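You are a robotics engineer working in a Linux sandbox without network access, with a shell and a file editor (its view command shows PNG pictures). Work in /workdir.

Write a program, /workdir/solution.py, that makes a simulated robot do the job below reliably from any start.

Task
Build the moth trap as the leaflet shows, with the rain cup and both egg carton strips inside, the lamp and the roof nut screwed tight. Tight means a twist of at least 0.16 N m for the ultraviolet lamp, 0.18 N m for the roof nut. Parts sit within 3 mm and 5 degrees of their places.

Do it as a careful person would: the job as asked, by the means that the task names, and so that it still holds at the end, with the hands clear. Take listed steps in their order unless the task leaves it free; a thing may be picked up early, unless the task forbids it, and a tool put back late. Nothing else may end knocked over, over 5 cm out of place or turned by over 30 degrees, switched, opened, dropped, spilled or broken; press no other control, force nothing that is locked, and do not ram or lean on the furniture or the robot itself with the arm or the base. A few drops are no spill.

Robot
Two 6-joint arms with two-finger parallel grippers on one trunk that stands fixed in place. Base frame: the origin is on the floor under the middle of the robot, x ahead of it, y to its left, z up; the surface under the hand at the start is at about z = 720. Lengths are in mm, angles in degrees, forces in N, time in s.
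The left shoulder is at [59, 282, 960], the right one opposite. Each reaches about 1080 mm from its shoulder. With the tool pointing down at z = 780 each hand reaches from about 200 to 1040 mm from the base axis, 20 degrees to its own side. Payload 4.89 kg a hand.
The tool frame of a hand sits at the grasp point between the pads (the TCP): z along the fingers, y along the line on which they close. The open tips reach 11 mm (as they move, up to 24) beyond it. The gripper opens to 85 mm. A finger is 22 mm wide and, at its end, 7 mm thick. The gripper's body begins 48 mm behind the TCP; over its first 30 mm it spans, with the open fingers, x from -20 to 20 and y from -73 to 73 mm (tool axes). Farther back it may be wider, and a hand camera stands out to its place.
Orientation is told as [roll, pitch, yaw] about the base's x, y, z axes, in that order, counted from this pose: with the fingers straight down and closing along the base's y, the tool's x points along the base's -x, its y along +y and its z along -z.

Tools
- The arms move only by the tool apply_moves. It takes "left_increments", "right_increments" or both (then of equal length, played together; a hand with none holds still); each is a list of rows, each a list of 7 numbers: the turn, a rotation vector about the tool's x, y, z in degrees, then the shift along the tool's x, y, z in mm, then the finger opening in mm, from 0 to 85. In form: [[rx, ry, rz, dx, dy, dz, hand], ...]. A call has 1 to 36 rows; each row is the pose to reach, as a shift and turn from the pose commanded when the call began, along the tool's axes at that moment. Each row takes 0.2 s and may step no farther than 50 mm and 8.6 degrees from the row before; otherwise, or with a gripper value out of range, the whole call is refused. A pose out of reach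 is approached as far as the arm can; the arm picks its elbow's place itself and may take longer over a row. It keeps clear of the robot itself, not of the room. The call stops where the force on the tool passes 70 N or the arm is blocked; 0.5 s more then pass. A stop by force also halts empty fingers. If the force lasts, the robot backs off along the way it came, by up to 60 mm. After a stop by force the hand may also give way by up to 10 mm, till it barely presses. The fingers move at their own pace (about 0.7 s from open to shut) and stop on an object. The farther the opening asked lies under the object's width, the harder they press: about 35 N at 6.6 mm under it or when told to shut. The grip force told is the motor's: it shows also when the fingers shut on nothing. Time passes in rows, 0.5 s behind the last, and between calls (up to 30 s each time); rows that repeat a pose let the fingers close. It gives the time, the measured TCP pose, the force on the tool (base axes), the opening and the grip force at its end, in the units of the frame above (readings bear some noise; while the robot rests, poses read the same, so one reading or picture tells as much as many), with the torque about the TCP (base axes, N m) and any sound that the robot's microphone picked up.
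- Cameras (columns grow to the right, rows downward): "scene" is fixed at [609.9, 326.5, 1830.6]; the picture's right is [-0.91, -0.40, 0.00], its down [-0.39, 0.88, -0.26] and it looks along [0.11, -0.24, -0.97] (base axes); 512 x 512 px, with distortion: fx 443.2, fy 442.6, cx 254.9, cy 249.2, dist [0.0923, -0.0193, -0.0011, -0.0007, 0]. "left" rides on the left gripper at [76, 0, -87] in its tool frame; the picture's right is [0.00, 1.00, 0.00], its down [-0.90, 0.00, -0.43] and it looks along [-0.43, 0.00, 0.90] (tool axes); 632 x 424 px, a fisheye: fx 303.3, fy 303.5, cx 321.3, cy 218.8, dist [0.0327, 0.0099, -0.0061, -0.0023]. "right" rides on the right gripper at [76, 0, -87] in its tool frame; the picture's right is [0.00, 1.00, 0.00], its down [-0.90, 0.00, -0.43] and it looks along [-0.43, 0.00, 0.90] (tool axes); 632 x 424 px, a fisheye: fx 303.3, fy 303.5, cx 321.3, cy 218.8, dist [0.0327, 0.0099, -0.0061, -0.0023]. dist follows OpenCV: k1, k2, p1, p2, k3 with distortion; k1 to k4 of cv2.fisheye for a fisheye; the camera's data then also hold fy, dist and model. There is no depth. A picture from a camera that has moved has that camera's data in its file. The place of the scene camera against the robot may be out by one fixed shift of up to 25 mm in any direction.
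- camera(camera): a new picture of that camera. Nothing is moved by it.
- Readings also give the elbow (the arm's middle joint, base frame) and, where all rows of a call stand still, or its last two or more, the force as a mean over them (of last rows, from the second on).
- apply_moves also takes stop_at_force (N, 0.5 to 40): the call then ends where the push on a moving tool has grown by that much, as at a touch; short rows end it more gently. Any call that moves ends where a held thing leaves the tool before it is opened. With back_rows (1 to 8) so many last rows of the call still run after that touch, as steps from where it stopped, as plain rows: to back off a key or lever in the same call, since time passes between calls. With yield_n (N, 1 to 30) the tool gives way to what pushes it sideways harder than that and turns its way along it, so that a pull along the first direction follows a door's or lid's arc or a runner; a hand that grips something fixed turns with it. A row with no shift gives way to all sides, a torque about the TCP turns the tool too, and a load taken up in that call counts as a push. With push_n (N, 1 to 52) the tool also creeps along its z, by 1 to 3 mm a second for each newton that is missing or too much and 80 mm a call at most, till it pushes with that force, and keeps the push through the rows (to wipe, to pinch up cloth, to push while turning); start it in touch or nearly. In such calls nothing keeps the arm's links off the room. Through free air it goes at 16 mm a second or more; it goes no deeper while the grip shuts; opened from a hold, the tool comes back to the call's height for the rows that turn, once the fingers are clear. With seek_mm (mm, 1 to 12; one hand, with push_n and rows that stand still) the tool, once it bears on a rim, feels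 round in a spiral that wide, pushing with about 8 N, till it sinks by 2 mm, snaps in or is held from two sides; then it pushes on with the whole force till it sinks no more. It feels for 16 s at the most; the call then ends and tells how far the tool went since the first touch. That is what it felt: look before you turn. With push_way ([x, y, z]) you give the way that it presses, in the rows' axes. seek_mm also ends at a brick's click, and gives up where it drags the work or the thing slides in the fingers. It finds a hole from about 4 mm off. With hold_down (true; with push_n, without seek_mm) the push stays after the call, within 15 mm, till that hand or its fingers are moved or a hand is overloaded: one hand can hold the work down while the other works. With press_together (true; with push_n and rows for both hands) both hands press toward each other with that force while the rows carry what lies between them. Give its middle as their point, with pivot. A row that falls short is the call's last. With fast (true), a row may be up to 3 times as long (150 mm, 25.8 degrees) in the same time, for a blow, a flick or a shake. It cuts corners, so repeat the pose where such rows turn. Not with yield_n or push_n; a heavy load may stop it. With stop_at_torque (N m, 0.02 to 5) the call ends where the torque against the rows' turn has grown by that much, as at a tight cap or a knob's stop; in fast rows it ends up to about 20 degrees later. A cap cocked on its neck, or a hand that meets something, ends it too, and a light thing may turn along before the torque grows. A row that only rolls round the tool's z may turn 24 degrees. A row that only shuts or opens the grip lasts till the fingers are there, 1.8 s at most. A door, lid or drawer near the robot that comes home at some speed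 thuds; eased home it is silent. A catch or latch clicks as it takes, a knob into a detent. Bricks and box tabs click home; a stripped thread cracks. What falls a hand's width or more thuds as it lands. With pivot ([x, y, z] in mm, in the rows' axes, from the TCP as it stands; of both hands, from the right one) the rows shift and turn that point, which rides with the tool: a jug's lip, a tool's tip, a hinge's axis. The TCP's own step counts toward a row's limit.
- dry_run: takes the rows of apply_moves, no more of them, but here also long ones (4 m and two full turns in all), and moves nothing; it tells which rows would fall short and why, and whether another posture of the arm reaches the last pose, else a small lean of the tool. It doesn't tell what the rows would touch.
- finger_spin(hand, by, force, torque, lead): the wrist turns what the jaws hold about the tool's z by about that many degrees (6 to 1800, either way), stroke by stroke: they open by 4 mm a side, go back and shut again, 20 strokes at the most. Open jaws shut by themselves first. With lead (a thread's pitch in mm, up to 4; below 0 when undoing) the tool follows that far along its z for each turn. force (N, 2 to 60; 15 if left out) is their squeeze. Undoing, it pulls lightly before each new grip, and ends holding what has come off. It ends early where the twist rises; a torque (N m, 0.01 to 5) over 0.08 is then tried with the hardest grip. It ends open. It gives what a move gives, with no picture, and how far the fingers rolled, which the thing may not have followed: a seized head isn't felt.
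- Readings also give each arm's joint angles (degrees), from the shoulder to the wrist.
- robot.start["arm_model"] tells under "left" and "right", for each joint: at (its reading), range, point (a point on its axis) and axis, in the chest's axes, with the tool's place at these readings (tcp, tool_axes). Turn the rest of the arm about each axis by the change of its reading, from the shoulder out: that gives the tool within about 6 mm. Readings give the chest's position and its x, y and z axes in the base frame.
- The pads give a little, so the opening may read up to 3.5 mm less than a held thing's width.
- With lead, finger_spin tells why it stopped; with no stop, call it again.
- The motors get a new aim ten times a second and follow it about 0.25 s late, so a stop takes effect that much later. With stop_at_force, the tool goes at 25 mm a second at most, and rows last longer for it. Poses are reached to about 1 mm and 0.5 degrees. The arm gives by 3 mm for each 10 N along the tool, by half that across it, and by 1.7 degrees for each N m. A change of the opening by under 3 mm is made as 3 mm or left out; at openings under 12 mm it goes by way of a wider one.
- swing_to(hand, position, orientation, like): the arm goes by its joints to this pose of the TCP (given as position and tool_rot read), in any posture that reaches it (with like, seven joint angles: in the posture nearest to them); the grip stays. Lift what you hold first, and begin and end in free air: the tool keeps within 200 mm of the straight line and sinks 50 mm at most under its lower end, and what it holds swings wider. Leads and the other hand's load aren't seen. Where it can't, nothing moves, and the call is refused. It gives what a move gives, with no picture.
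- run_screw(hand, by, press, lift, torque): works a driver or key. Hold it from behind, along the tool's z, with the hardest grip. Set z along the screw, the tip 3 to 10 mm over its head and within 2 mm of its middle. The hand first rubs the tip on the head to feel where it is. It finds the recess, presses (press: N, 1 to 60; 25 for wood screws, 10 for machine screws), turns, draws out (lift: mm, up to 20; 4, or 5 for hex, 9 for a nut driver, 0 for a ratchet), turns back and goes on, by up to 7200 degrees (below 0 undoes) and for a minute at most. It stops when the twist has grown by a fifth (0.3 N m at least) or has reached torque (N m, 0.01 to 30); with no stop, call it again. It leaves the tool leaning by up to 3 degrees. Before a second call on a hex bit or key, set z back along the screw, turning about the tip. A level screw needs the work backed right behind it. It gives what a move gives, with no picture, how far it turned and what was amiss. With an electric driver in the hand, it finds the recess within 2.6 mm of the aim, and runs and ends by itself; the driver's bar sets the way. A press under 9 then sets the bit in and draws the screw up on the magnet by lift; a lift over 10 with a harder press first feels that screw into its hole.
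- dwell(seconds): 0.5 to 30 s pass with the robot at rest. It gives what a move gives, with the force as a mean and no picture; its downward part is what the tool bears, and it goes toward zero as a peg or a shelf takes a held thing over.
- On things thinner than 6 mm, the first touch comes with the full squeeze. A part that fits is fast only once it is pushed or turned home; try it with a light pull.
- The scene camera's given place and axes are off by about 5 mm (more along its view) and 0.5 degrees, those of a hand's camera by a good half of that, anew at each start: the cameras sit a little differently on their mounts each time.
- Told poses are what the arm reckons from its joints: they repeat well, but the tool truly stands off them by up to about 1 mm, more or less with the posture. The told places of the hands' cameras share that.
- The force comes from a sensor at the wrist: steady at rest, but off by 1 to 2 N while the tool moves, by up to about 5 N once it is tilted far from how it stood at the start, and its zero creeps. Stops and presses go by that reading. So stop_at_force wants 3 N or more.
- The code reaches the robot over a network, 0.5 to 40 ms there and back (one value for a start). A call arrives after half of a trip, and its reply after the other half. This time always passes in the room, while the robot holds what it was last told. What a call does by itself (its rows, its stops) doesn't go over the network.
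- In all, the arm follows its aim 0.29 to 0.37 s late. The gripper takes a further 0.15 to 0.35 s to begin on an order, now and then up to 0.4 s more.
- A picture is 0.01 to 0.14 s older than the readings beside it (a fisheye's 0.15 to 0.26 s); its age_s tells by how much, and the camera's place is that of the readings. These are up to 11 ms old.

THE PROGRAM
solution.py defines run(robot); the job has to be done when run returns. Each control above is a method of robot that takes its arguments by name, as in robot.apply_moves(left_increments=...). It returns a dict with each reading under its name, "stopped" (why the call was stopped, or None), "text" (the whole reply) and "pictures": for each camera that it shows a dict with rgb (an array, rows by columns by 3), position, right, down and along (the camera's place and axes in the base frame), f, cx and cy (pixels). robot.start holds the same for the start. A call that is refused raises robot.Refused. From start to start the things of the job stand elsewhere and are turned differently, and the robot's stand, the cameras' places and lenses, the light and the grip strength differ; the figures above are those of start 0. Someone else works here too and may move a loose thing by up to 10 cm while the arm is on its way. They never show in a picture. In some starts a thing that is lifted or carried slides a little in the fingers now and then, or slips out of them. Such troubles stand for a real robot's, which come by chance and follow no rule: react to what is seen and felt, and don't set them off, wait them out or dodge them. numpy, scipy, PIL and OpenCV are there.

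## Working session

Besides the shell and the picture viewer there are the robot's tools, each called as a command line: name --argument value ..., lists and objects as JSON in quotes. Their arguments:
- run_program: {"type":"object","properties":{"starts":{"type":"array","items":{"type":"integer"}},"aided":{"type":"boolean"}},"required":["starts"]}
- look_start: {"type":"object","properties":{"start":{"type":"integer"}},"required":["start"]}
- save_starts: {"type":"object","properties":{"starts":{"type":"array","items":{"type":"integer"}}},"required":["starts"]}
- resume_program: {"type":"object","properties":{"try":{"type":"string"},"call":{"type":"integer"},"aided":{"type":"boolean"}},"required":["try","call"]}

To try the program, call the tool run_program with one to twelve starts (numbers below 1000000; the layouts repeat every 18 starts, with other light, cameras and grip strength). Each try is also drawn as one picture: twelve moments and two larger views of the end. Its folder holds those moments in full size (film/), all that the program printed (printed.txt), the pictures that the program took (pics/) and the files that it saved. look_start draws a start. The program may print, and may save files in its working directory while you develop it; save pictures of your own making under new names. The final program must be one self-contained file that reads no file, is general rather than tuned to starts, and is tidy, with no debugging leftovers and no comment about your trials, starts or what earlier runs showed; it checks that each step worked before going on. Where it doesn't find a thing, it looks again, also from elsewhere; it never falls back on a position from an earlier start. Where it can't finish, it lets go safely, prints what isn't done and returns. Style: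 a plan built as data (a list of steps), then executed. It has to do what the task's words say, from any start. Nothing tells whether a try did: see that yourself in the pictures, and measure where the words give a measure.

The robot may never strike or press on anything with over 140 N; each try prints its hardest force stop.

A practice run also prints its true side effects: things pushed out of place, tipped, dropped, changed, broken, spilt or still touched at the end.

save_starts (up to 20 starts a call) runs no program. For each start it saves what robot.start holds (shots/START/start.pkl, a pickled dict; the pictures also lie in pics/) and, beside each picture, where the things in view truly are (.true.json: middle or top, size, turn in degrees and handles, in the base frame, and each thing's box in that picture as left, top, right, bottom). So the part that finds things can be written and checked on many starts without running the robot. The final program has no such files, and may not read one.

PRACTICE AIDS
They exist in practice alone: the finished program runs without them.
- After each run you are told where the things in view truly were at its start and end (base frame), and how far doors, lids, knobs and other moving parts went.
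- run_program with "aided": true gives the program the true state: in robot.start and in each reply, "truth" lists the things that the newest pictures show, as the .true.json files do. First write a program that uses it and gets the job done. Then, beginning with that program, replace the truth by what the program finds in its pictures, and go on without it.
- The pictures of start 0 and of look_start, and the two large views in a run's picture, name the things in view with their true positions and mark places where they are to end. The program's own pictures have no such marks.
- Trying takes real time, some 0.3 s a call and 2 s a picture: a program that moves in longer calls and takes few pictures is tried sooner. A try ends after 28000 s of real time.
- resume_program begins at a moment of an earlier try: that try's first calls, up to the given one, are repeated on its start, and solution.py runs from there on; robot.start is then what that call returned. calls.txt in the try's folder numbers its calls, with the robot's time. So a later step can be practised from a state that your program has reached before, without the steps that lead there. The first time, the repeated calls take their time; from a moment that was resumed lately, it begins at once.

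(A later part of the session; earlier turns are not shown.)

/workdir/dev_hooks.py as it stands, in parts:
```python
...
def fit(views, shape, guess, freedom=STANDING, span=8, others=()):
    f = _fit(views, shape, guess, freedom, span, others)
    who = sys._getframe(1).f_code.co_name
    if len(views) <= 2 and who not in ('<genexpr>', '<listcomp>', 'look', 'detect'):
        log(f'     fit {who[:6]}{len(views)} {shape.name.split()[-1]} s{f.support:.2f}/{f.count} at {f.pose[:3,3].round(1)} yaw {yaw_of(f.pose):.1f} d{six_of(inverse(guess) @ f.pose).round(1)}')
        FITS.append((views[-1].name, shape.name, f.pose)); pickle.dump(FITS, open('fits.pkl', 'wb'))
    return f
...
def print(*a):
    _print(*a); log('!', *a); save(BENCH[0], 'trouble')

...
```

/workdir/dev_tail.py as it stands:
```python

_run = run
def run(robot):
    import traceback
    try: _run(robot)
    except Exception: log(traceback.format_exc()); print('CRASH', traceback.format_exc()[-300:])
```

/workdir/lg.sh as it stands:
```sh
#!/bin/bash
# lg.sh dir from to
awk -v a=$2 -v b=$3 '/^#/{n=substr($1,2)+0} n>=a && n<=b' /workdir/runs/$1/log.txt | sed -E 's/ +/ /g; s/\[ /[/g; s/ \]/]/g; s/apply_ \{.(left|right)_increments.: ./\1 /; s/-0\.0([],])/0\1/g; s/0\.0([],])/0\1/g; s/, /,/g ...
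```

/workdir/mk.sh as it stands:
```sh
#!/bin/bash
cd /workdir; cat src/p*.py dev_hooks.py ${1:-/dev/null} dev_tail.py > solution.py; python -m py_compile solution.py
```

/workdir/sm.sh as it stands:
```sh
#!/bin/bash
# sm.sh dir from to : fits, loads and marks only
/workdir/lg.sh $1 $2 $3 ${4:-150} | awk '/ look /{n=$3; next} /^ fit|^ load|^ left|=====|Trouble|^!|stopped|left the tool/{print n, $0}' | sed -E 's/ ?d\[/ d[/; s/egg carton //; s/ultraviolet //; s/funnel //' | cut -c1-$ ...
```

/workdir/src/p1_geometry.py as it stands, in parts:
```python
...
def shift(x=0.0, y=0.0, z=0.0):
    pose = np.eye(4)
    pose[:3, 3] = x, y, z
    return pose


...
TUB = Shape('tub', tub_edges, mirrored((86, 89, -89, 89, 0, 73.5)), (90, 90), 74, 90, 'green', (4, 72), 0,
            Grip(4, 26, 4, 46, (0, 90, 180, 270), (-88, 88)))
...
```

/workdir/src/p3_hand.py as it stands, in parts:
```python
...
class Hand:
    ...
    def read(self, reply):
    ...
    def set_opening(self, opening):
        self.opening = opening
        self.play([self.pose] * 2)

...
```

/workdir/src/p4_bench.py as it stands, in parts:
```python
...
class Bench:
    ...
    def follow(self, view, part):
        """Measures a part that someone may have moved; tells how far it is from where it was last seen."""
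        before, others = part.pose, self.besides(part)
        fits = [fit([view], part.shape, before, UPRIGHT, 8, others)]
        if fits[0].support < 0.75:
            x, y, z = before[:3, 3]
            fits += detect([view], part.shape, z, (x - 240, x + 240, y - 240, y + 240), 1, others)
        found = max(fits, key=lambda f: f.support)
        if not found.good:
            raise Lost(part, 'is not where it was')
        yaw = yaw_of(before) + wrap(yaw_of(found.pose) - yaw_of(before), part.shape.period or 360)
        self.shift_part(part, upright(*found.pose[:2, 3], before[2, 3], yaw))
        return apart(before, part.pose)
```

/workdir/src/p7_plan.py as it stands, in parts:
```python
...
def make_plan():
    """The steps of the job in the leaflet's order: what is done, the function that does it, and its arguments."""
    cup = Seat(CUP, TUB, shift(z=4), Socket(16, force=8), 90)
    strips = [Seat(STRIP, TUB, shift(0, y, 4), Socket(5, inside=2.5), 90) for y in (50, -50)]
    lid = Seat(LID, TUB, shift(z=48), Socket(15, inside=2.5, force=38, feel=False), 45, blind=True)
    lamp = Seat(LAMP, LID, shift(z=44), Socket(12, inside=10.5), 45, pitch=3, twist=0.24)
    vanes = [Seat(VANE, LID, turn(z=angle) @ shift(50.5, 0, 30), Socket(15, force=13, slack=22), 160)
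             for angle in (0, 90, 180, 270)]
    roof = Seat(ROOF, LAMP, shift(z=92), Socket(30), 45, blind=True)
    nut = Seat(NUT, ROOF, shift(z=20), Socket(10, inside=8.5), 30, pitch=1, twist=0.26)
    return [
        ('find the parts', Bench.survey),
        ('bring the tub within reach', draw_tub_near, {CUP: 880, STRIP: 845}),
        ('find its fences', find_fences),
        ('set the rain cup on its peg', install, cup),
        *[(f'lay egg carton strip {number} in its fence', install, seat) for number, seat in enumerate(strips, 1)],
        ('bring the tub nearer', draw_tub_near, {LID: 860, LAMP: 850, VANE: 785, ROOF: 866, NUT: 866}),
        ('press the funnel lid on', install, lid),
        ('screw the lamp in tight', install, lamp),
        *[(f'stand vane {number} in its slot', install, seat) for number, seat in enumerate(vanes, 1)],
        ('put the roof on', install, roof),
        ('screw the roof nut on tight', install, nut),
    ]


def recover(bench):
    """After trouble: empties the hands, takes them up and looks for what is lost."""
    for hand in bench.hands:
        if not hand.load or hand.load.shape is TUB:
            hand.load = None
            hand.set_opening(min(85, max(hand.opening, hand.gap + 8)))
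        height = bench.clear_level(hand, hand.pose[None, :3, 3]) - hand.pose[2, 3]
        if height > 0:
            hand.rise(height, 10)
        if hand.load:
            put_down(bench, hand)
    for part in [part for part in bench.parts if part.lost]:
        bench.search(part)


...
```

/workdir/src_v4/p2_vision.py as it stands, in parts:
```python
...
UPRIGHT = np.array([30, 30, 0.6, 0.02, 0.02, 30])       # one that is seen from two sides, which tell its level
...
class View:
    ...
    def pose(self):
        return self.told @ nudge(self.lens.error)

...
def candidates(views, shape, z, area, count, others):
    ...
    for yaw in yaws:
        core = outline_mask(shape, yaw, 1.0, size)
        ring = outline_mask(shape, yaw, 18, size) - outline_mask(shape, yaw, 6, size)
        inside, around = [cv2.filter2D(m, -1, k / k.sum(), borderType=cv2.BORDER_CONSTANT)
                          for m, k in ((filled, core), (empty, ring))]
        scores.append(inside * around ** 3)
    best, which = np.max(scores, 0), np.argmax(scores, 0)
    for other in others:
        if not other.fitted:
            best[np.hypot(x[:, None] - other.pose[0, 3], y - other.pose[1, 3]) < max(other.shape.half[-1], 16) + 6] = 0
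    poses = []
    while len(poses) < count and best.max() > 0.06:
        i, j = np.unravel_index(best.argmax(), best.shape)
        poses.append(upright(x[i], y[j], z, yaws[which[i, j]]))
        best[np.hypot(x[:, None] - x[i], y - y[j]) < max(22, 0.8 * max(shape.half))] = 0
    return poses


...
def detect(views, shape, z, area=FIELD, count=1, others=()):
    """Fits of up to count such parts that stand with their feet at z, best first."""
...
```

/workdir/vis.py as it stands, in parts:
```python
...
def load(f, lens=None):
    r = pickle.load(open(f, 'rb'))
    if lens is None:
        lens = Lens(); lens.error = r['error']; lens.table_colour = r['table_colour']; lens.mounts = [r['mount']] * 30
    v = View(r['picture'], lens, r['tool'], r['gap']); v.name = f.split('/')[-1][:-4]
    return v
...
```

run_program --starts '[27,28,29]' --aided true

```text
start 27: the program ran to its end; ended at 453 s after 219 calls; force stops 0; side effects: none; picture: runs/025_start27/film.png
truly, at the start (base frame, mm): moth trap tub middle [831.0, 65.0, 757.0], turned 136.0 degrees; egg carton strip middle [639.0, -136.0, 740.0], turned -153.0 degrees; egg carton strip middle [656.0, -331.0, 740.0], turned 99.0 degrees; rain cup middle [803.0, -356.0, 737.0], turned 40.0 degrees; funnel lid middle [887.0, 375.0, 748.0], turned 158.0 degrees; vane middle [675.0, 467.0, 774.0], turned -82.0 degrees; vane middle [681.0, 426.0, 774.0], turned -82.0 degrees; vane middle [686.0, 384.0, 774.0], turned -82.0 degrees; vane middle [692.0, 343.0, 774.0], turned -82.0 degrees; rain roof middle [851.0, -210.0, 730.0], turned -158.0 degrees; ultraviolet lamp middle [699.0, 291.0, 793.0], turned -82.0 degrees; roof nut middle [613.0, 40.0, 728.0], turned -71.0 degrees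; vane rack middle [687.0, 378.0, 732.0], turned -82.0 degrees
truly, at the end (base frame, mm): moth trap tub middle [762.0, 79.0, 757.0], turned 121.0 degrees; egg carton strip middle [804.0, 104.0, 744.0], turned -59.0 degrees; rain cup middle [762.0, 79.0, 741.0], turned 69.0 degrees; funnel lid middle [763.0, 79.0, 796.0], turned 121.0 degrees; vane middle [675.0, 467.0, 774.0], turned -82.0 degrees; vane middle [681.0, 426.0, 774.0], turned -82.0 degrees; vane middle [686.0, 384.0, 774.0], turned -82.0 degrees; vane middle [692.0, 343.0, 774.0], turned -82.0 degrees; rain roof middle [851.0, -210.0, 730.0], turned -158.0 degrees; ultraviolet lamp middle [763.0, 79.0, 873.0], turned -110.0 degrees; roof nut middle [613.0, 40.0, 728.0], turned -71.0 degrees; vane rack middle [687.0, 378.0, 732.0], turned -82.0 degrees
stand vane 1 in its slot: the vane has moved out of reach
stand vane 1 in its slot: the vane cannot be gripped
stand vane 1 in its slot: the vane cannot be gripped
stand vane 1 in its slot: the vane cannot be gripped
stand vane 1 in its slot: the vane cannot be gripped
Not done: stand vane 1 in its slot; stand vane 2 in its slot; stand vane 3 in its slot; stand vane 4 in its slot; put the roof on; screw the roof nut on tight

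start 28: the program ran to its end; ended at 907 s after 397 calls; force stops 0; side effects: none; picture: runs/025_start28/film.png
truly, at the start (base frame, mm): moth trap tub middle [817.0, 61.0, 757.0], turned -157.0 degrees; egg carton strip middle [636.0, 35.0, 740.0], turned -72.0 degrees; egg carton strip middle [774.0, -390.0, 740.0], turned -2.0 degrees; rain cup middle [642.0, -282.0, 737.0], turned 83.0 degrees; funnel lid middle [969.0, 347.0, 748.0], turned 131.0 degrees; vane middle [700.0, 420.0, 774.0], turned -108.0 degrees; vane middle [687.0, 380.0, 774.0], turned -108.0 degrees; vane middle [674.0, 340.0, 774.0], turned -108.0 degrees; vane middle [661.0, 300.0, 774.0], turned -108.0 degrees; rain roof middle [810.0, -180.0, 730.0], turned -90.0 degrees; ultraviolet lamp middle [646.0, 250.0, 793.0], turned -108.0 degrees; roof nut middle [663.0, -175.0, 728.0], turned -57.0 degrees; vane rack middle [672.0, 334.0, 732.0], turned -108.0 degrees
truly, at the end (base frame, mm): moth trap tub middle [745.0, 53.0, 757.0], turned -173.0 degrees; egg carton strip middle [740.0, 102.0, 744.0], turned -174.0 degrees; rain cup middle [745.0, 52.0, 741.0], turned 88.0 degrees; funnel lid middle [746.0, 52.0, 796.0], turned 97.0 degrees; vane middle [752.0, 1.0, 846.0], turned -173.0 degrees; vane middle [695.0, 46.0, 846.0], turned -83.0 degrees; vane middle [741.0, 103.0, 846.0], turned -173.0 degrees; vane middle [797.0, 58.0, 846.0], turned -83.0 degrees; rain roof middle [746.0, 51.0, 914.0], turned -89.0 degrees; ultraviolet lamp middle [746.0, 52.0, 873.0], turned -124.0 degrees; roof nut middle [746.0, 52.0, 932.0], turned -75.0 degrees; vane rack middle [672.0, 334.0, 732.0], turned -108.0 degrees
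The moth trap is built.

start 29: the program ran to its end; ended at 863 s after 379 calls; force stops 0; side effects: none; picture: runs/025_start29/film.png
truly, at the start (base frame, mm): moth trap tub middle [858.0, 113.0, 757.0], turned 46.0 degrees; egg carton strip middle [655.0, -15.0, 740.0], turned -41.0 degrees; egg carton strip middle [674.0, -210.0, 740.0], turned 160.0 degrees; rain cup middle [777.0, -247.0, 737.0], turned 28.0 degrees; funnel lid middle [868.0, 450.0, 748.0], turned 108.0 degrees; vane middle [673.0, 473.0, 774.0], turned -90.0 degrees; vane middle [673.0, 431.0, 774.0], turned -90.0 degrees; vane middle [674.0, 389.0, 774.0], turned -90.0 degrees; vane middle [674.0, 347.0, 774.0], turned -90.0 degrees; rain roof middle [943.0, -141.0, 730.0], turned 14.0 degrees; ultraviolet lamp middle [674.0, 295.0, 793.0], turned -90.0 degrees; roof nut middle [763.0, -101.0, 728.0], turned -40.0 degrees; vane rack middle [674.0, 383.0, 732.0], turned -90.0 degrees
truly, at the end (base frame, mm): moth trap tub middle [714.0, 109.0, 757.0], turned 40.0 degrees; egg carton strip middle [746.0, 71.0, 744.0], turned -140.0 degrees; rain cup middle [714.0, 109.0, 741.0], turned 37.0 degrees; funnel lid middle [715.0, 109.0, 796.0], turned 40.0 degrees; vane middle [675.0, 76.0, 846.0], turned -50.0 degrees; vane middle [681.0, 149.0, 846.0], turned -140.0 degrees; vane middle [754.0, 143.0, 846.0], turned -50.0 degrees; vane middle [748.0, 70.0, 846.0], turned -140.0 degrees; rain roof middle [715.0, 109.0, 914.0], turned 19.0 degrees; ultraviolet lamp middle [715.0, 109.0, 873.0], turned -110.0 degrees; roof nut middle [715.0, 109.0, 932.0], turned -61.0 degrees; vane rack middle [674.0, 383.0, 732.0], turned -90.0 degrees
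The moth trap is built.
```

```bash
cd /workdir && ./lg.sh 025_start27 204 216 200; for d in 025_start28 025_start29; do echo == $d; ./sm.sh $d 0 500 130 | grep "left [0-9]* \[\|slid\|confir" | sed -E 's/ F \[.*//; s/ at .* d\[/ d[/' | cut -c1-80; done
```

```text
#204 look 204l
 fit confir2 lamp s0.84/136 at [762.1 77.1 812.2] yaw -28.6 d[0.7 -1.5 0.1 -0.8 0. -0.]
! truth [('lamp',[763.0,79.0,873.0],-110,0)]
===== ultraviolet lamp state 204
#205 t435 left 8r [0.5,-0.4,27.4,-114.6,281.6,2.3,85.0]'} -> p[758.5 420.3 1011.] rot[-0.1 0. 7.2] F[0.2 -0.4 0.] T[0.06 0.03 -0.01] gap85.2 gf0.1 
#206 t437 left 4r [-0.1,0,0.2,-1.2,1.0,93.2,85.0]'} -> p[759.5 422. 917.8] rot[0. 0. 7.3] F[0.4 -0.2 0.7] T[0.03 0.07 -0.01] gap85.2 gf0.0 
#207 look 207l
 fit follow1 vane s0.66/37 at [692.6 341.9 725.9] yaw 7.6 d[0.5 0.3 0.1 0. 0. 0.6]
! stand vane 1 in its slot: the vane has moved out of reach
===== trouble state 207
#208 t438 left 2r [0,0,0,0,0,0,85.0]'} -> p[759.5 422. 918.] rot[0. 0. 7.3] F[0.3 0.3 0.7] T[-0.04 0.06 -0.01] gap85.2 gf0.0 
#209 t440 right 2r [0,0,0,0,0,0,34.0]'} -> p[480.8 -499.8 1020.5] rot[0. -0.1 0.2] F[0.4 -0.4 1.1] T[0.02 0.07 -0.01] gap34.0 gf0.2 
! stand vane 1 in its slot: the vane cannot be gripped
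===== trouble state 209
#210 t441 left 2r [0,0,0,0,0,0,85.0]'} -> p[759.4 422.1 918.] rot[0. 0. 7.3] F[0.2 -0.1 0.2] T[0.03 0.03 -0.01] gap85.2 gf0.0 
#211 t442 right 2r [0,0,0,0,0,0,42.0]'} -> p[480.8 -499.8 1020.5] rot[0. -0.1 0.2] F[0.3 -0.1 1.] T[-0.02 0.06 -0.02] gap42.0 gf0.0 
! stand vane 1 in its slot: the vane cannot be gripped
===== trouble state 211
#212 t443 left 2r [0,0,0,0,0,0,85.0]'} -> p[759.4 422.1 918.] rot[0. 0. 7.3] F[0.1 -0.4 0.6] T[0.06 0.03 0.] gap85.2 gf0.1 
#213 t445 right 2r [0,0,0,0,0,0,50]'} -> p[480.8 -499.8 1020.5] rot[0. -0.1 0.2] F[0.3 -0.1 1.1] T[-0.01 0.06 -0.01] gap50.0 gf0.0 
! stand vane 1 in its slot: the vane cannot be gripped
===== trouble state 213
#214 t446 left 2r [0,0,0,0,0,0,85.0]'} -> p[759.4 422.1 918.] rot[0. 0. 7.3] F[0.1 0.2 0.9] T[-0.03 0.03 0.] gap85.2 gf0.1 
#215 t447 right 2r [0,0,0,0,0,0,58.0]'} -> p[480.8 -499.8 1020.5] rot[0. -0.1 0.2] F[0.5 -0.3 0.9] T[0.02 0.07 -0.01] gap58.0 gf0.0 
! stand vane 1 in its slot: the vane cannot be gripped
===== trouble state 215
#216 t448 left 4r [0,0,0,0,0,-132.0,85.0]'} -> p[759.9 421.5 1050.2] rot[0. 0. 7.3] F[0.4 -0.7 -0.3] T[0.08 0.06 -0.01] gap85.2 gf0.1 
== 025_start28
062r  left 8 [0.9 -0.5 0.3 -0. -0.1 -0.1]
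070r  fit confir2 cup s0.97/146 d[0.7 -1.1 0.5 -0. 0.2 0.]
087r  left 5 [-0.4 -0.2 0.2 0.2 0.1 0.]
095r  fit confir2 strip s0.85/251 d[-0.7 0.7 2. -0.9 0.4 0.2]
111r  left 5 [-0.2 -0. 0.7 0.2 -0.1 -0.]
119r  fit confir2 strip s0.84/206 d[0.4 -0.1 1.7 -0.9 0.3 -0.]
158l  left 38 [2.2 -1.3 -1.9 -0.4 -1. -0.2]
168l  fit confir2 lid s0.87/459 d[1.2 2.4 0.3 0. 0. -0.2]
184l  left 5 [0.4 0.9 9.3 0.3 -0.1 -0.1]
199l  fit confir2 lamp s0.81/130 d[0.6 -0.4 1. -0.4 0.2 -0.]
216l  left 13 [0.8 0. 0.3 0.2 0. -0.2]
226l  fit confir2 vane s0.99/83 d[0.7 0.5 -0.4 0.3 0. -0.1]
243l  left 13 [-0.6 0.2 -0.3 -0. 0.2 -0.1]
253l  fit confir2 vane s1.00/92 d[-0.4 -0.4 0.5 -0.2 -0.1 -0.5]
270l  left 13 [-0.5 0.1 -0. 0.2 -0. -0.]
280l  fit confir2 vane s0.95/94 d[-1. -0.1 -0.3 0. 0.3 -0.5]
297l  left 13 [-0.3 0. 11. 0.1 0.4 0.1]
297l  left 4 [0.6 0.1 15.3 0.1 -0.2 0.1]
297l ! slid 0.4
297l  left 13 [-1.1 0.2 10.6 -0.2 0.3 -0.3]
297l  left 13 [0.7 0.2 -1.3 -0. -0.1 0.2]
315l  fit confir2 vane s0.98/85 d[1.4 -0.1 0.2 -0.3 0.2 0.4]
339r  left 5 [0.3 0.1 -1.6 0.1 -0.1 0.1]
348r  fit confir2 roof s0.85/283 d[0.1 -0.7 -1.6 0.4 -0.1 0.]
365r  left 5 [0.5 0.3 10.8 0.2 0.2 0.3]
365r  left 4 [0.2 0.4 10.6 -0.2 -0.1 -0.2]
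365r ! slid 0.6
365r  left 5 [-0.1 -0.8 10.1 0.1 0. 0.2]
365r  left 5 [0.1 -0.3 10.3 0.2 0.1 0.2]
365r  left 5 [-0.4 -0. 6.1 0.1 0. 0.2]
393r  fit confir2 nut s0.97/107 d[0.5 0.6 1. 0.2 -2.7 0.]
== 025_start29
062r  left 8 [0.5 -0.2 -0.3 -0.1 -0.1 -0.2]
070r  fit confir2 cup s0.91/136 d[-0.6 -0.9 0.5 -0.2 0.8 0.]
087r  left 5 [0.8 -0.1 1.4 0.1 0.2 0.1]
095r  fit confir2 strip s0.80/192 d[-0.8 -0.6 2. 0. -0.6 0.3]
114l  left 5 [0.3 0.1 0.5 0. -0. -0.]
122l  fit confir2 strip s0.76/220 d[0.6 -0.1 1.7 -0. 0.3 -0.1]
143l ! slid 6.7
147l  left 38 [1.9 0.6 -7.6 0.1 -0.5 -0.1]
157l  fit confir2 lid s0.90/521 d[0.6 0.4 -0.2 0.1 -0.2 -0.2]
173l  left 5 [0.1 1.5 9.4 0.4 0. 0.1]
188l  fit confir2 lamp s0.86/136 d[-1.9 0.6 1. -0.3 0.2 -0.]
205l  left 13 [0.6 0.4 0.2 0.2 -0. -0.2]
215l  fit confir2 vane s1.00/73 d[1.1 -0.1 0.8 -0.2 -0.2 0.1]
232l  left 13 [-0.5 -0. 11.5 -0.1 0.1 -0.]
232l  left 4 [0.1 -0.2 15.8 -0.1 -0. -0.1]
232l ! slid 0.7
232l  left 13 [1.3 0.1 -1.1 0.3 -0.2 -0.1]
247l  fit confir2 vane s0.93/81 d[0.6 0.7 -0.4 0.4 -0. -0.2]
264l  left 13 [-0.2 0.3 6.3 0.1 0.1 -0.1]
264l  left 4 [-0.5 0.1 22.3 -0. -0. -0.1]
264l ! slid 7.3
264l  left 13 [-0.2 0.1 -1.2 -0. -0. -0.1]
280l  fit confir2 vane s1.00/110 d[0.7 -0.2 1.2 0.1 -0.2 -0.2]
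297l  left 13 [-0.3 -0.7 -0.3 -0.1 -0. 0.2]
307l  fit confir2 vane s0.88/91 d[-0.9 -0.8 0.2 -0.1 -0.1 -0.1]
332r  left 5 [0.1 0.3 0.3 -0.2 0.1 0.]
341r  fit confir2 roof s0.84/253 d[0.8 -0.7 -0.6 0.3 0. 0.1]
359r  left 5 [-0.1 0.7 6.5 0.1 -0.1 -0.1]
375r  fit confir2 nut s0.93/102 d[0.3 0.3 0.2 -0.4 -3.4 0.]
```

```bash
cd /workdir && python - <<'EOF'
import pickle,numpy as np
np.set_printoptions(precision=1,suppress=True)
st=pickle.load(open('runs/025_start27/state_207.pkl','rb'))
for p in st['parts']:
    if 'vane' in p[0]: print(p[0],p[1][:3,3], np.degrees(np.arctan2(-p[1][0,1],p[1][1,1])))
EOF
cat sf.py; python sf.py 025_start27 2 1 0 207
```

```text
vane [790.8 158.2 725.8] 2.983151704145456
vane [687.  383.2 725.8] 6.996838643871372
vane [681.9 424.9 725.8] 6.996838643871372
vane [676.8 466.6 725.8] 6.996838643871372
vane rack [687.8 377.3 719.8] 6.996838643871372
# sf.py dir scale cols crop(x0,y0,x1,y1|0) names...  : pictures with the last fits drawn in
from vis import *
from dev import tile
import sys
d=sys.argv[1]; sc=float(sys.argv[2]); cols=int(sys.argv[3]); crop=eval(sys.argv[4])
F=pickle.load(open(f'runs/{d}/fits.pkl','rb')); S={s.name:s for s in list(globals().values()) if isinstance(s,Shape)}
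ims=[]
for n in sys.argv[5:]:
    for f in sorted(glob.glob(f'runs/{d}/{int(n):03d}[lr].pkl')):
        v=load(f); last={k:p for m,k,p in F if m==v.name}
        ims.append(overlay(v,[(S[k],p) for k,p in last.items()],crop,sc))
tile(ims,cols,'v/m.png')
```

View /workdir/v/m.png

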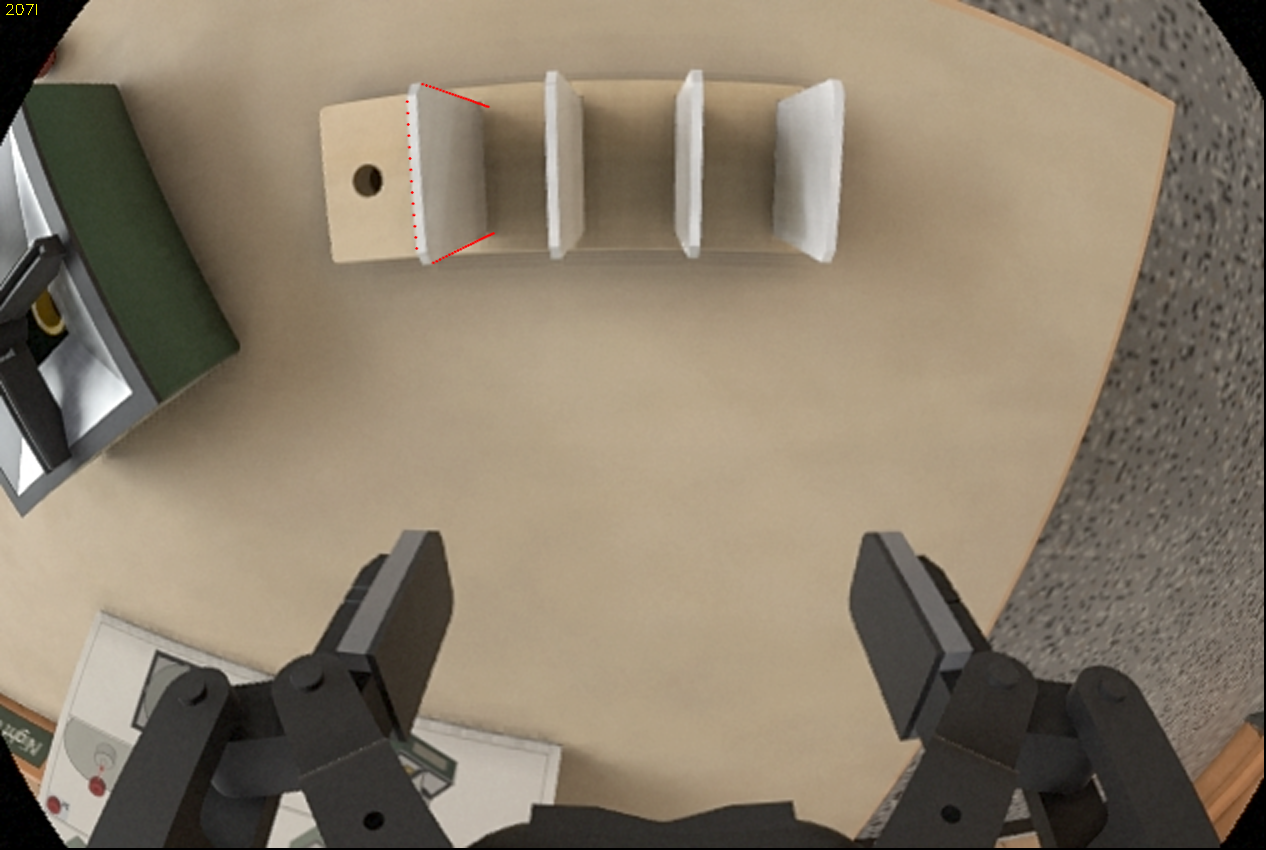

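```bash
cd /workdir && cat > ed.py <<'EOF'
def sub(path, a, b, n=1):
    path = path if '/' in path or path.endswith('.py') else __import__('glob').glob(f'src/{path}*.py')[0]
    s = open(path).read(); assert s.count(a) == n, (path, a, s.count(a)); open(path, 'w').write(s.replace(a, b))
def between(path, start, end, new):
    path = path if '/' in path or path.endswith('.py') else __import__('glob').glob(f'src/{path}*.py')[0]
    s = open(path).read(); i = s.index(start); j = s.index(end, i) if end else len(s); open(path, 'w').write(s[:i] + new + s[j:])
EOF
python - <<'EOF'
from ed import *
sub('p2', '''        if not other.fitted:
            best[''', '''        if not other.fitted or (other.shape is TUB and z < other.pose[2, 3] + 15):
            best[''')
between('p4', '''        fits = [fit([view], part.shape, before''', '''        if not found.good:
            raise Lost''', '''        found = fit([view], part.shape, before, UPRIGHT, 8, others)
        if found.support < 0.75:
            x, y, z = before[:3, 3]
            for elsewhere in detect([view], part.shape, z, (x - 160, x + 160, y - 160, y + 160), 1, others):
                if elsewhere.score > 1.15 * found.score:
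                    found = elsewhere
''')
sub('p7', 'shift(50.5, 0, 30)', 'shift(51.5, 0, 30)')
sub('p7', '''        if not hand.load or hand.load.shape is TUB:
            hand.load = None
            hand.set_opening(min(85, max(hand.opening, hand.gap + 8)))
''', '''        if hand.grip_force > 4 and (not hand.load or hand.load.shape is TUB):
            hand.load = None
            hand.set_opening(min(85, hand.gap + 10))
''')
EOF
./mk.sh
```

```text
(no output)
```

run_program --starts '[30,31,32,33,34,35,36,37]' --aided true

```text
start 30: the program ran to its end; ended at 855 s after 379 calls; force stops 0; side effects: none; picture: runs/026_start30/film.png
truly, at the start (base frame, mm): moth trap tub middle [694.0, 74.0, 757.0], turned -174.0 degrees; egg carton strip middle [902.0, 78.0, 740.0], turned -57.0 degrees; egg carton strip middle [646.0, -230.0, 740.0], turned 77.0 degrees; rain cup middle [884.0, -358.0, 737.0], turned -94.0 degrees; funnel lid middle [910.0, 316.0, 748.0], turned 69.0 degrees; vane middle [719.0, 447.0, 774.0], turned -106.0 degrees; vane middle [708.0, 407.0, 774.0], turned -106.0 degrees; vane middle [696.0, 367.0, 774.0], turned -106.0 degrees; vane middle [684.0, 326.0, 774.0], turned -106.0 degrees; rain roof middle [842.0, -211.0, 730.0], turned -140.0 degrees; ultraviolet lamp middle [670.0, 276.0, 793.0], turned -106.0 degrees; roof nut middle [847.0, -60.0, 728.0], turned -29.0 degrees; vane rack middle [694.0, 361.0, 732.0], turned -106.0 degrees
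truly, at the end (base frame, mm): moth trap tub middle [693.0, 74.0, 757.0], turned -176.0 degrees; egg carton strip middle [690.0, 122.0, 744.0], turned -176.0 degrees; egg carton strip middle [697.0, 24.0, 744.0], turned 4.0 degrees; rain cup middle [694.0, 73.0, 741.0], turned -60.0 degrees; funnel lid middle [694.0, 74.0, 796.0], turned 94.0 degrees; vane middle [745.0, 76.0, 846.0], turned -86.0 degrees; vane middle [697.0, 22.0, 846.0], turned -176.0 degrees; vane middle [642.0, 70.0, 846.0], turned -86.0 degrees; vane middle [692.0, 125.0, 846.0], turned -176.0 degrees; rain roof middle [693.0, 73.0, 914.0], turned -110.0 degrees; ultraviolet lamp middle [694.0, 74.0, 873.0], turned -125.0 degrees; roof nut middle [694.0, 74.0, 932.0], turned -43.0 degrees; vane rack middle [694.0, 361.0, 732.0], turned -106.0 degrees
lay egg carton strip 1 in its fence: the egg carton strip is not where it was
The moth trap is built.

start 31: the program ran to its end; ended at 877 s after 380 calls; force stops 0; side effects: none; picture: runs/026_start31/film.png
truly, at the start (base frame, mm): moth trap tub middle [836.0, 14.0, 757.0], turned -162.0 degrees; egg carton strip middle [624.0, -13.0, 740.0], turned 158.0 degrees; egg carton strip middle [660.0, -411.0, 740.0], turned 65.0 degrees; rain cup middle [864.0, -368.0, 737.0], turned -89.0 degrees; funnel lid middle [836.0, 360.0, 748.0], turned 86.0 degrees; vane middle [585.0, 342.0, 774.0], turned -72.0 degrees; vane middle [598.0, 302.0, 774.0], turned -72.0 degrees; vane middle [611.0, 262.0, 774.0], turned -72.0 degrees; vane middle [624.0, 222.0, 774.0], turned -72.0 degrees; rain roof middle [804.0, -200.0, 730.0], turned -90.0 degrees; ultraviolet lamp middle [640.0, 173.0, 793.0], turned -72.0 degrees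; roof nut middle [817.0, -425.0, 728.0], turned 42.0 degrees; vane rack middle [613.0, 256.0, 732.0], turned -72.0 degrees
truly, at the end (base frame, mm): moth trap tub middle [732.0, 20.0, 757.0], turned -168.0 degrees; egg carton strip middle [721.0, 70.0, 744.0], turned -168.0 degrees; egg carton strip middle [743.0, -27.0, 744.0], turned 12.0 degrees; rain cup middle [732.0, 20.0, 741.0], turned -78.0 degrees; funnel lid middle [732.0, 20.0, 796.0], turned 102.0 degrees; vane middle [783.0, 29.0, 846.0], turned -78.0 degrees; vane middle [743.0, -31.0, 846.0], turned -168.0 degrees; vane middle [681.0, 10.0, 846.0], turned -78.0 degrees; vane middle [723.0, 70.0, 846.0], turned -168.0 degrees; rain roof middle [732.0, 19.0, 914.0], turned -79.0 degrees; ultraviolet lamp middle [732.0, 20.0, 873.0], turned -82.0 degrees; roof nut middle [732.0, 20.0, 932.0], turned 76.0 degrees; vane rack middle [613.0, 256.0, 732.0], turned -72.0 degrees
The moth trap is built.

start 32: the program ran to its end; ended at 702 s after 368 calls; force stops 0; side effects: none; picture: runs/026_start32/film.png
truly, at the start (base frame, mm): moth trap tub middle [841.0, 78.0, 757.0], turned 154.0 degrees; egg carton strip middle [663.0, 123.0, 740.0], turned -99.0 degrees; egg carton strip middle [764.0, -351.0, 740.0], turned 145.0 degrees; rain cup middle [681.0, -121.0, 737.0], turned 144.0 degrees; funnel lid middle [995.0, 425.0, 748.0], turned -113.0 degrees; vane middle [768.0, 516.0, 774.0], turned -107.0 degrees; vane middle [756.0, 476.0, 774.0], turned -107.0 degrees; vane middle [743.0, 436.0, 774.0], turned -107.0 degrees; vane middle [730.0, 396.0, 774.0], turned -107.0 degrees; rain roof middle [876.0, -156.0, 730.0], turned -104.0 degrees; ultraviolet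 lamp middle [715.0, 346.0, 793.0], turned -107.0 degrees; roof nut middle [899.0, -292.0, 728.0], turned 163.0 degrees; vane rack middle [741.0, 430.0, 732.0], turned -107.0 degrees
truly, at the end (base frame, mm): moth trap tub middle [762.0, 64.0, 757.0], turned 135.0 degrees; egg carton strip middle [799.0, 99.0, 744.0], turned 135.0 degrees; rain cup middle [763.0, 64.0, 741.0], turned 157.0 degrees; funnel lid middle [763.0, 64.0, 796.0], turned -135.0 degrees; vane middle [800.0, 28.0, 846.0], turned -135.0 degrees; vane middle [727.0, 28.0, 846.0], turned -45.0 degrees; vane middle [727.0, 101.0, 846.0], turned -135.0 degrees; vane middle [801.0, 101.0, 846.0], turned -45.0 degrees; rain roof middle [865.0, -156.0, 730.0], turned -125.0 degrees; ultraviolet lamp middle [763.0, 64.0, 873.0], turned -121.0 degrees; roof nut middle [899.0, -292.0, 728.0], turned 163.0 degrees; vane rack middle [741.0, 430.0, 732.0], turned -107.0 degrees
put the roof on: the tub is not where it was
put the roof on: the tub was not found again
put the roof on: the tub was not found again
put the roof on: the tub was not found again
put the roof on: the tub was not found again
Not done: put the roof on; screw the roof nut on tight

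start 33: the program ran to its end; ended at 625 s after 318 calls; force stops 0; side effects: none; picture: runs/026_start33/film.png
truly, at the start (base frame, mm): moth trap tub middle [835.0, 176.0, 757.0], turned 96.0 degrees; egg carton strip middle [782.0, -79.0, 740.0], turned 62.0 degrees; egg carton strip middle [790.0, -253.0, 740.0], turned 93.0 degrees; rain cup middle [697.0, -140.0, 737.0], turned 91.0 degrees; funnel lid middle [838.0, 399.0, 748.0], turned -178.0 degrees; vane middle [674.0, 553.0, 774.0], turned -87.0 degrees; vane middle [676.0, 511.0, 774.0], turned -87.0 degrees; vane middle [679.0, 469.0, 774.0], turned -87.0 degrees; vane middle [681.0, 427.0, 774.0], turned -87.0 degrees; rain roof middle [932.0, -83.0, 730.0], turned 174.0 degrees; ultraviolet lamp middle [684.0, 375.0, 793.0], turned -87.0 degrees; roof nut middle [983.0, -296.0, 728.0], turned 13.0 degrees; vane rack middle [679.0, 463.0, 732.0], turned -87.0 degrees
truly, at the end (base frame, mm): moth trap tub middle [714.0, 80.0, 757.0], turned 103.0 degrees; egg carton strip middle [762.0, 91.0, 744.0], turned 103.0 degrees; rain cup middle [713.0, 80.0, 741.0], turned 103.0 degrees; funnel lid middle [714.0, 79.0, 796.0], turned -167.0 degrees; vane middle [674.0, 552.0, 774.0], turned -87.0 degrees; vane middle [664.0, 67.0, 846.0], turned -77.0 degrees; vane middle [702.0, 130.0, 846.0], turned -167.0 degrees; vane middle [764.0, 91.0, 846.0], turned -77.0 degrees; rain roof middle [932.0, -83.0, 730.0], turned 174.0 degrees; ultraviolet lamp middle [714.0, 79.0, 873.0], turned -125.0 degrees; roof nut middle [983.0, -296.0, 728.0], turned 13.0 degrees; vane rack middle [679.0, 462.0, 732.0], turned -87.0 degrees
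stand vane 4 in its slot: the vane slipped out of the fingers
stand vane 4 in its slot: the vane was not found again
stand vane 4 in its slot: the vane was not found again
stand vane 4 in its slot: the vane was not found again
stand vane 4 in its slot: the vane was not found again
Not done: stand vane 4 in its slot; put the roof on; screw the roof nut on tight

start 34: the program ran to its end; ended at 929 s after 411 calls; force stops 0; side effects: none; picture: runs/026_start34/film.png
truly, at the start (base frame, mm): moth trap tub middle [909.0, 115.0, 757.0], turned -31.0 degrees; egg carton strip middle [655.0, 46.0, 740.0], turned -161.0 degrees; egg carton strip middle [686.0, -259.0, 740.0], turned 88.0 degrees; rain cup middle [706.0, -360.0, 737.0], turned -4.0 degrees; funnel lid middle [899.0, 423.0, 748.0], turned -14.0 degrees; vane middle [663.0, 356.0, 774.0], turned -89.0 degrees; vane middle [664.0, 314.0, 774.0], turned -89.0 degrees; vane middle [665.0, 272.0, 774.0], turned -89.0 degrees; vane middle [666.0, 230.0, 774.0], turned -89.0 degrees; rain roof middle [862.0, -125.0, 730.0], turned -87.0 degrees; ultraviolet lamp middle [667.0, 178.0, 793.0], turned -89.0 degrees; roof nut middle [868.0, -283.0, 728.0], turned -158.0 degrees; vane rack middle [665.0, 266.0, 732.0], turned -89.0 degrees
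truly, at the end (base frame, mm): moth trap tub middle [732.0, 35.0, 757.0], turned -67.0 degrees; egg carton strip middle [778.0, 56.0, 744.0], turned 113.0 degrees; rain cup middle [731.0, 35.0, 741.0], turned 21.0 degrees; funnel lid middle [732.0, 34.0, 796.0], turned -67.0 degrees; vane middle [753.0, -13.0, 846.0], turned -157.0 degrees; vane middle [685.0, 14.0, 846.0], turned -67.0 degrees; vane middle [711.0, 82.0, 846.0], turned -157.0 degrees; vane middle [779.0, 55.0, 846.0], turned -67.0 degrees; rain roof middle [732.0, 34.0, 914.0], turned -74.0 degrees; ultraviolet lamp middle [732.0, 34.0, 873.0], turned -89.0 degrees; roof nut middle [732.0, 34.0, 932.0], turned -180.0 degrees; vane rack middle [665.0, 266.0, 732.0], turned -89.0 degrees
The moth trap is built.

start 35: the program ran to its end; ended at 858 s after 383 calls; force stops 0; side effects: none; picture: runs/026_start35/film.png
truly, at the start (base frame, mm): moth trap tub middle [829.0, 29.0, 757.0], turned -166.0 degrees; egg carton strip middle [665.0, -143.0, 740.0], turned 96.0 degrees; egg carton strip middle [727.0, -425.0, 740.0], turned 66.0 degrees; rain cup middle [636.0, -317.0, 737.0], turned -24.0 degrees; funnel lid middle [945.0, 256.0, 748.0], turned -1.0 degrees; vane middle [689.0, 435.0, 774.0], turned -64.0 degrees; vane middle [708.0, 398.0, 774.0], turned -64.0 degrees; vane middle [726.0, 360.0, 774.0], turned -64.0 degrees; vane middle [745.0, 322.0, 774.0], turned -64.0 degrees; rain roof middle [832.0, -194.0, 730.0], turned -13.0 degrees; ultraviolet lamp middle [768.0, 276.0, 793.0], turned -64.0 degrees; roof nut middle [895.0, -432.0, 728.0], turned -6.0 degrees; vane rack middle [729.0, 355.0, 732.0], turned -64.0 degrees
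truly, at the end (base frame, mm): moth trap tub middle [745.0, 49.0, 757.0], turned -156.0 degrees; egg carton strip middle [726.0, 94.0, 744.0], turned 24.0 degrees; egg carton strip middle [767.0, 3.0, 744.0], turned 24.0 degrees; rain cup middle [746.0, 50.0, 741.0], turned -2.0 degrees; funnel lid middle [746.0, 49.0, 796.0], turned -66.0 degrees; vane middle [698.0, 30.0, 846.0], turned -66.0 degrees; vane middle [727.0, 97.0, 846.0], turned -156.0 degrees; vane middle [794.0, 68.0, 846.0], turned -66.0 degrees; vane middle [765.0, 1.0, 846.0], turned -156.0 degrees; rain roof middle [745.0, 49.0, 914.0], turned 1.0 degrees; ultraviolet lamp middle [746.0, 49.0, 873.0], turned -96.0 degrees; roof nut middle [746.0, 49.0, 932.0], turned -6.0 degrees; vane rack middle [729.0, 355.0, 732.0], turned -64.0 degrees
The moth trap is built.

start 36: the program ran to its end; ended at 896 s after 404 calls; force stops 0; side effects: none; picture: runs/026_start36/film.png
truly, at the start (base frame, mm): moth trap tub middle [901.0, 143.0, 757.0], turned 57.0 degrees; egg carton strip middle [726.0, 158.0, 740.0], turned -110.0 degrees; egg carton strip middle [986.0, -271.0, 740.0], turned 92.0 degrees; rain cup middle [678.0, -334.0, 737.0], turned -7.0 degrees; funnel lid middle [906.0, 423.0, 748.0], turned -10.0 degrees; vane middle [722.0, 514.0, 774.0], turned -97.0 degrees; vane middle [718.0, 472.0, 774.0], turned -97.0 degrees; vane middle [713.0, 430.0, 774.0], turned -97.0 degrees; vane middle [708.0, 389.0, 774.0], turned -97.0 degrees; rain roof middle [780.0, -104.0, 730.0], turned -88.0 degrees; ultraviolet lamp middle [702.0, 337.0, 793.0], turned -97.0 degrees; roof nut middle [855.0, -316.0, 728.0], turned 81.0 degrees; vane rack middle [712.0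, 424.0, 732.0], turned -97.0 degrees
truly, at the end (base frame, mm): moth trap tub middle [717.0, 94.0, 757.0], turned 89.0 degrees; rain cup middle [717.0, 93.0, 741.0], turned 20.0 degrees; funnel lid middle [717.0, 94.0, 796.0], turned -1.0 degrees; vane middle [769.0, 93.0, 846.0], turned -91.0 degrees; vane middle [718.0, 42.0, 846.0], turned 179.0 degrees; vane middle [665.0, 95.0, 846.0], turned -91.0 degrees; vane middle [718.0, 146.0, 846.0], turned 179.0 degrees; rain roof middle [717.0, 93.0, 914.0], turned -66.0 degrees; ultraviolet lamp middle [717.0, 94.0, 873.0], turned -124.0 degrees; roof nut middle [717.0, 94.0, 932.0], turned 85.0 degrees; vane rack middle [712.0, 424.0, 732.0], turned -97.0 degrees
The moth trap is built.

start 37: the program ran to its end; ended at 907 s after 397 calls; force stops 0; side effects: none; picture: runs/026_start37/film.png
truly, at the start (base frame, mm): moth trap tub middle [921.0, -117.0, 757.0], turned 91.0 degrees; egg carton strip middle [881.0, -370.0, 740.0], turned -74.0 degrees; egg carton strip middle [736.0, -341.0, 740.0], turned 117.0 degrees; rain cup middle [627.0, -355.0, 737.0], turned -87.0 degrees; funnel lid middle [836.0, 225.0, 748.0], turned 94.0 degrees; vane middle [677.0, 291.0, 774.0], turned -94.0 degrees; vane middle [675.0, 249.0, 774.0], turned -94.0 degrees; vane middle [672.0, 207.0, 774.0], turned -94.0 degrees; vane middle [669.0, 165.0, 774.0], turned -94.0 degrees; rain roof middle [686.0, -114.0, 730.0], turned 120.0 degrees; ultraviolet lamp middle [665.0, 113.0, 793.0], turned -94.0 degrees; roof nut middle [751.0, -449.0, 728.0], turned 49.0 degrees; vane rack middle [671.0, 201.0, 732.0], turned -94.0 degrees
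truly, at the end (base frame, mm): moth trap tub middle [686.0, -40.0, 757.0], turned 83.0 degrees; egg carton strip middle [738.0, -45.0, 744.0], turned -97.0 degrees; rain cup middle [687.0, -39.0, 741.0], turned -67.0 degrees; funnel lid middle [687.0, -40.0, 796.0], turned 83.0 degrees; vane middle [679.0, -91.0, 846.0], turned 173.0 degrees; vane middle [636.0, -32.0, 846.0], turned -97.0 degrees; vane middle [695.0, 11.0, 846.0], turned 173.0 degrees; vane middle [738.0, -48.0, 846.0], turned -97.0 degrees; rain roof middle [687.0, -41.0, 914.0], turned 99.0 degrees; ultraviolet lamp middle [687.0, -40.0, 873.0], turned -97.0 degrees; roof nut middle [687.0, -40.0, 932.0], turned 58.0 degrees
The moth trap is built.
```

```bash
cd /workdir; grep -h "fit check_" runs/02[56]*/log.txt | sed -E 's/ +/ /g' | cut -c1-110; echo; grep -n "slipped" -B8 -A14 runs/026_start33/log.txt | sed -E 's/ +/ /g; s/apply_ \{.(left|right)_increments.: ./\1 /; s/ F\[.*gap/ gap/' | cut -c1-260 | head -34
```

```text
 fit check_1 tub s0.98/56 at [760.5 79.3 720. ] yaw 121.6 d[ 0.1 -0.7 -0. 0. -0. 0.2]
 fit check_1 tub s0.89/59 at [745.4 50.3 719.5] yaw 8.4 d[ 0.1 -0.6 -0. 0. 0. 0.2]
 fit check_1 tub s1.00/30 at [747.1 53.4 721.4] yaw 8.1 d[ 1.1 0.9 -0. 0. -0. 0.8]
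 fit check_1 tub s1.00/59 at [715.8 109.5 720.5] yaw 45.8 d[ 0.7 -0.4 -0. 0. 0. -0. ]
 fit check_1 tub s0.97/28 at [714.3 109.9 720.1] yaw 40.7 d[-0. 1. 0. -0. -0. 1.2]
 fit check_1 tub s0.91/75 at [693. 74.1 719.2] yaw 6.5 d[ 0.3 0.3 -0. 0. 0. 0.5]
 fit check_1 tub s0.97/36 at [694.2 72.9 720.7] yaw 5.5 d[ 0. -0.3 -0. 0. -0. 0.6]
 fit check_1 tub s0.83/69 at [730.8 22. 720.5] yaw 17.5 d[ 0.6 1.5 -0. 0. -0. -0. ]
 fit check_1 tub s0.98/45 at [734.5 20.5 721. ] yaw 17.3 d[ 2.8 0.2 0. -0. 0. 0.1]
 fit check_1 tub s0.96/46 at [761. 64.7 719.8] yaw 138.4 d[ 0.5 -0.6 -0. 0. -0. -0. ]
 fit check_1 tub s0.58/53 at [744.7 84.6 719.9] yaw 135.3 d[27.9 -1.3 0. -0. 0. 0.7]
 fit check_1 tub s0.92/88 at [716.1 79.5 720.1] yaw 110.9 d[-0.1 -0.7 -0. -0. -0. 0.4]
 fit check_1 tub s0.93/55 at [732.1 35.5 718.7] yaw 118.4 d[-0.5 -0.8 -0. 0. -0. -0. ]
 fit check_1 tub s0.96/25 at [730.8 36.9 719.6] yaw 113.3 d[ 1.4 0. 0. -0. 0. 0.8]
 fit check_1 tub s0.96/49 at [747.5 51.3 720.7] yaw 28.3 d[ 0.7 -0.6 0. -0. -0. 0. ]
 fit check_1 tub s0.92/36 at [748.3 49.9 720.9] yaw 27.8 d[ 3.4 -0.6 0. 0. -0. 0. ]
 fit check_1 tub s0.86/84 at [717.3 95.2 719. ] yaw 102.4 d[ 0.6 -1. -0. 0. -0. 0.2]
 fit check_1 tub s0.93/38 at [718.9 94.5 720.7] yaw 90.3 d[ 0.5 -1.5 -0. 0. 0. 0.6]
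 fit check_1 tub s0.89/85 at [686.2 -38.3 719.8] yaw 91.2 d[ 0.6 -0.1 -0. -0. -0. 0.1]
 fit check_1 tub s0.88/28 at [687.2 -40.8 720.8] yaw 91.0 d[ 0.7 0. 0. -0. 0. 1.2]

383- fit refine2 vane s0.98/123 at [674.1 552.3 725.7] yaw 3.2 d[-0. 0.3 -0.3 -0. 0. -0.2]
384-#280 t554 left 2r [0.1, 0.0, -0.2, 0.1, 0.1, 0.4, 22.0]'} -> p[674.1 551.8 839.4] rot[0.1 0. 3. ] gap22.4 gf0.2 
385-#281 t557 left 12r [0.1, 0.0, -0.2, 0.0, 0.5, 31.7, 22.0]', 'stop_at_force': 6} -> p[674.1 552. 808. ] rot[0.1 0. 3.5] gap22.4 gf0.1 
386-#282 t559 left 2r [0.0, 0.0, 0.0, 0.0, 0.0, 0.0, 0.0]'} -> p[674.1 552.3 808. ] rot[-0.1 -0.4 3.4] gap2.9 gf38.0 
387-#283 look 283l
388- fit shut_o1 vane s0.91/42 at [674.1 552.1 726.7] yaw 3.4 d[ 0. 0. 1. -0. 0. -0.]
389-#284 t561 left 7r [0.0, 0.0, 0.0, -0.2, -0.1, -30.0, 0.0]', 'stop_at_force': 40} -> p[674.1 552.7 838.3] rot[-0.2 -0.4 3.5] gap2.9 gf37.9 
390-#285 t562 left 10r [0.0, 0.0, 0.0, -1.4, -0.7, -202.2, 0.0]'} -> p[674.6 552.1 926.7] rot[-0.2 0. 3.5] gap0.0 gf31.6 stopped in row 5 (left hand): the held thing left the tool; the commanded pose is now the measured one
391:! stand vane 4 in its slot: the vane slipped out of the fingers
392-===== trouble state 285
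393-#286 t564 left 2r [0.0, 0.0, 0.0, 0.0, 0.0, 0.0, 10.0]'} -> p[674.5 552.2 926.7] rot[-0.3 0. 3.5] gap9.9 gf0.0 
394-#287 t566 left 7r [0.0, 0.0, 0.0, 0.0, -0.3, -55.7, 10.0]'} -> p[674.1 551.9 981.9] rot[-0.3 0. 3.5] gap9.9 gf0.0 
395-#288 t568 left 3r [-0.3, -0.0, -7.6, -75.7, 10.9, -0.5, 85.0]'} -> p[749.5 567. 982.9] rot[ 0.1 0.2 11.2] gap85.1 gf0.1 
396-#289 look 289l
397-#290 t571 left 10r [0.2, -0.1, -69.9, 51.6, 72.0, 0.3, 85.0]'} -> p[685. 628.1 982.5] rot[-0.5 0. 80.9] gap85.1 gf0.1 
398-#291 t572 left 2r [-0.5, -0.0, -0.2, 0.5, 0.1, 13.8, 85.0]'} -> p[684.5 627.5 968.3] rot[ 0.1 -0.2 80.8] gap85.1 gf0.0 
399-#292 look 292l
400-#293 t578 left 19r [0.3, -0.0, 139.7, 134.3, -51.9, -0.9, 85.0]'} -> p[714.8 486.9 968.8] rot[ 0. 0.1 -58.7] gap85.1 gf0.1 
401-#294 look 294l
402-! truth [('vane', [674.0, 552.0, 774.0], -87.0, 0), ('vane', [664.0, 67.0, 846.0], -77.0, 0), ('vane', [702.0, 130.0, 846.0], -167.0, 0), ('vane', [764.0, 91.0, 846.0], -77.0, 0)]
403-! stand vane 4 in its slot: the vane was not found again
404-===== trouble state 294
405-#295 t581 left 10r [0.1, -0.1, -69.8, 51.0, 71.0, 0.2, 85.0]'} -> p[749.4 567.7 969. ] rot[-0.4 0.1 10.9] gap85.1 gf0.1 
```

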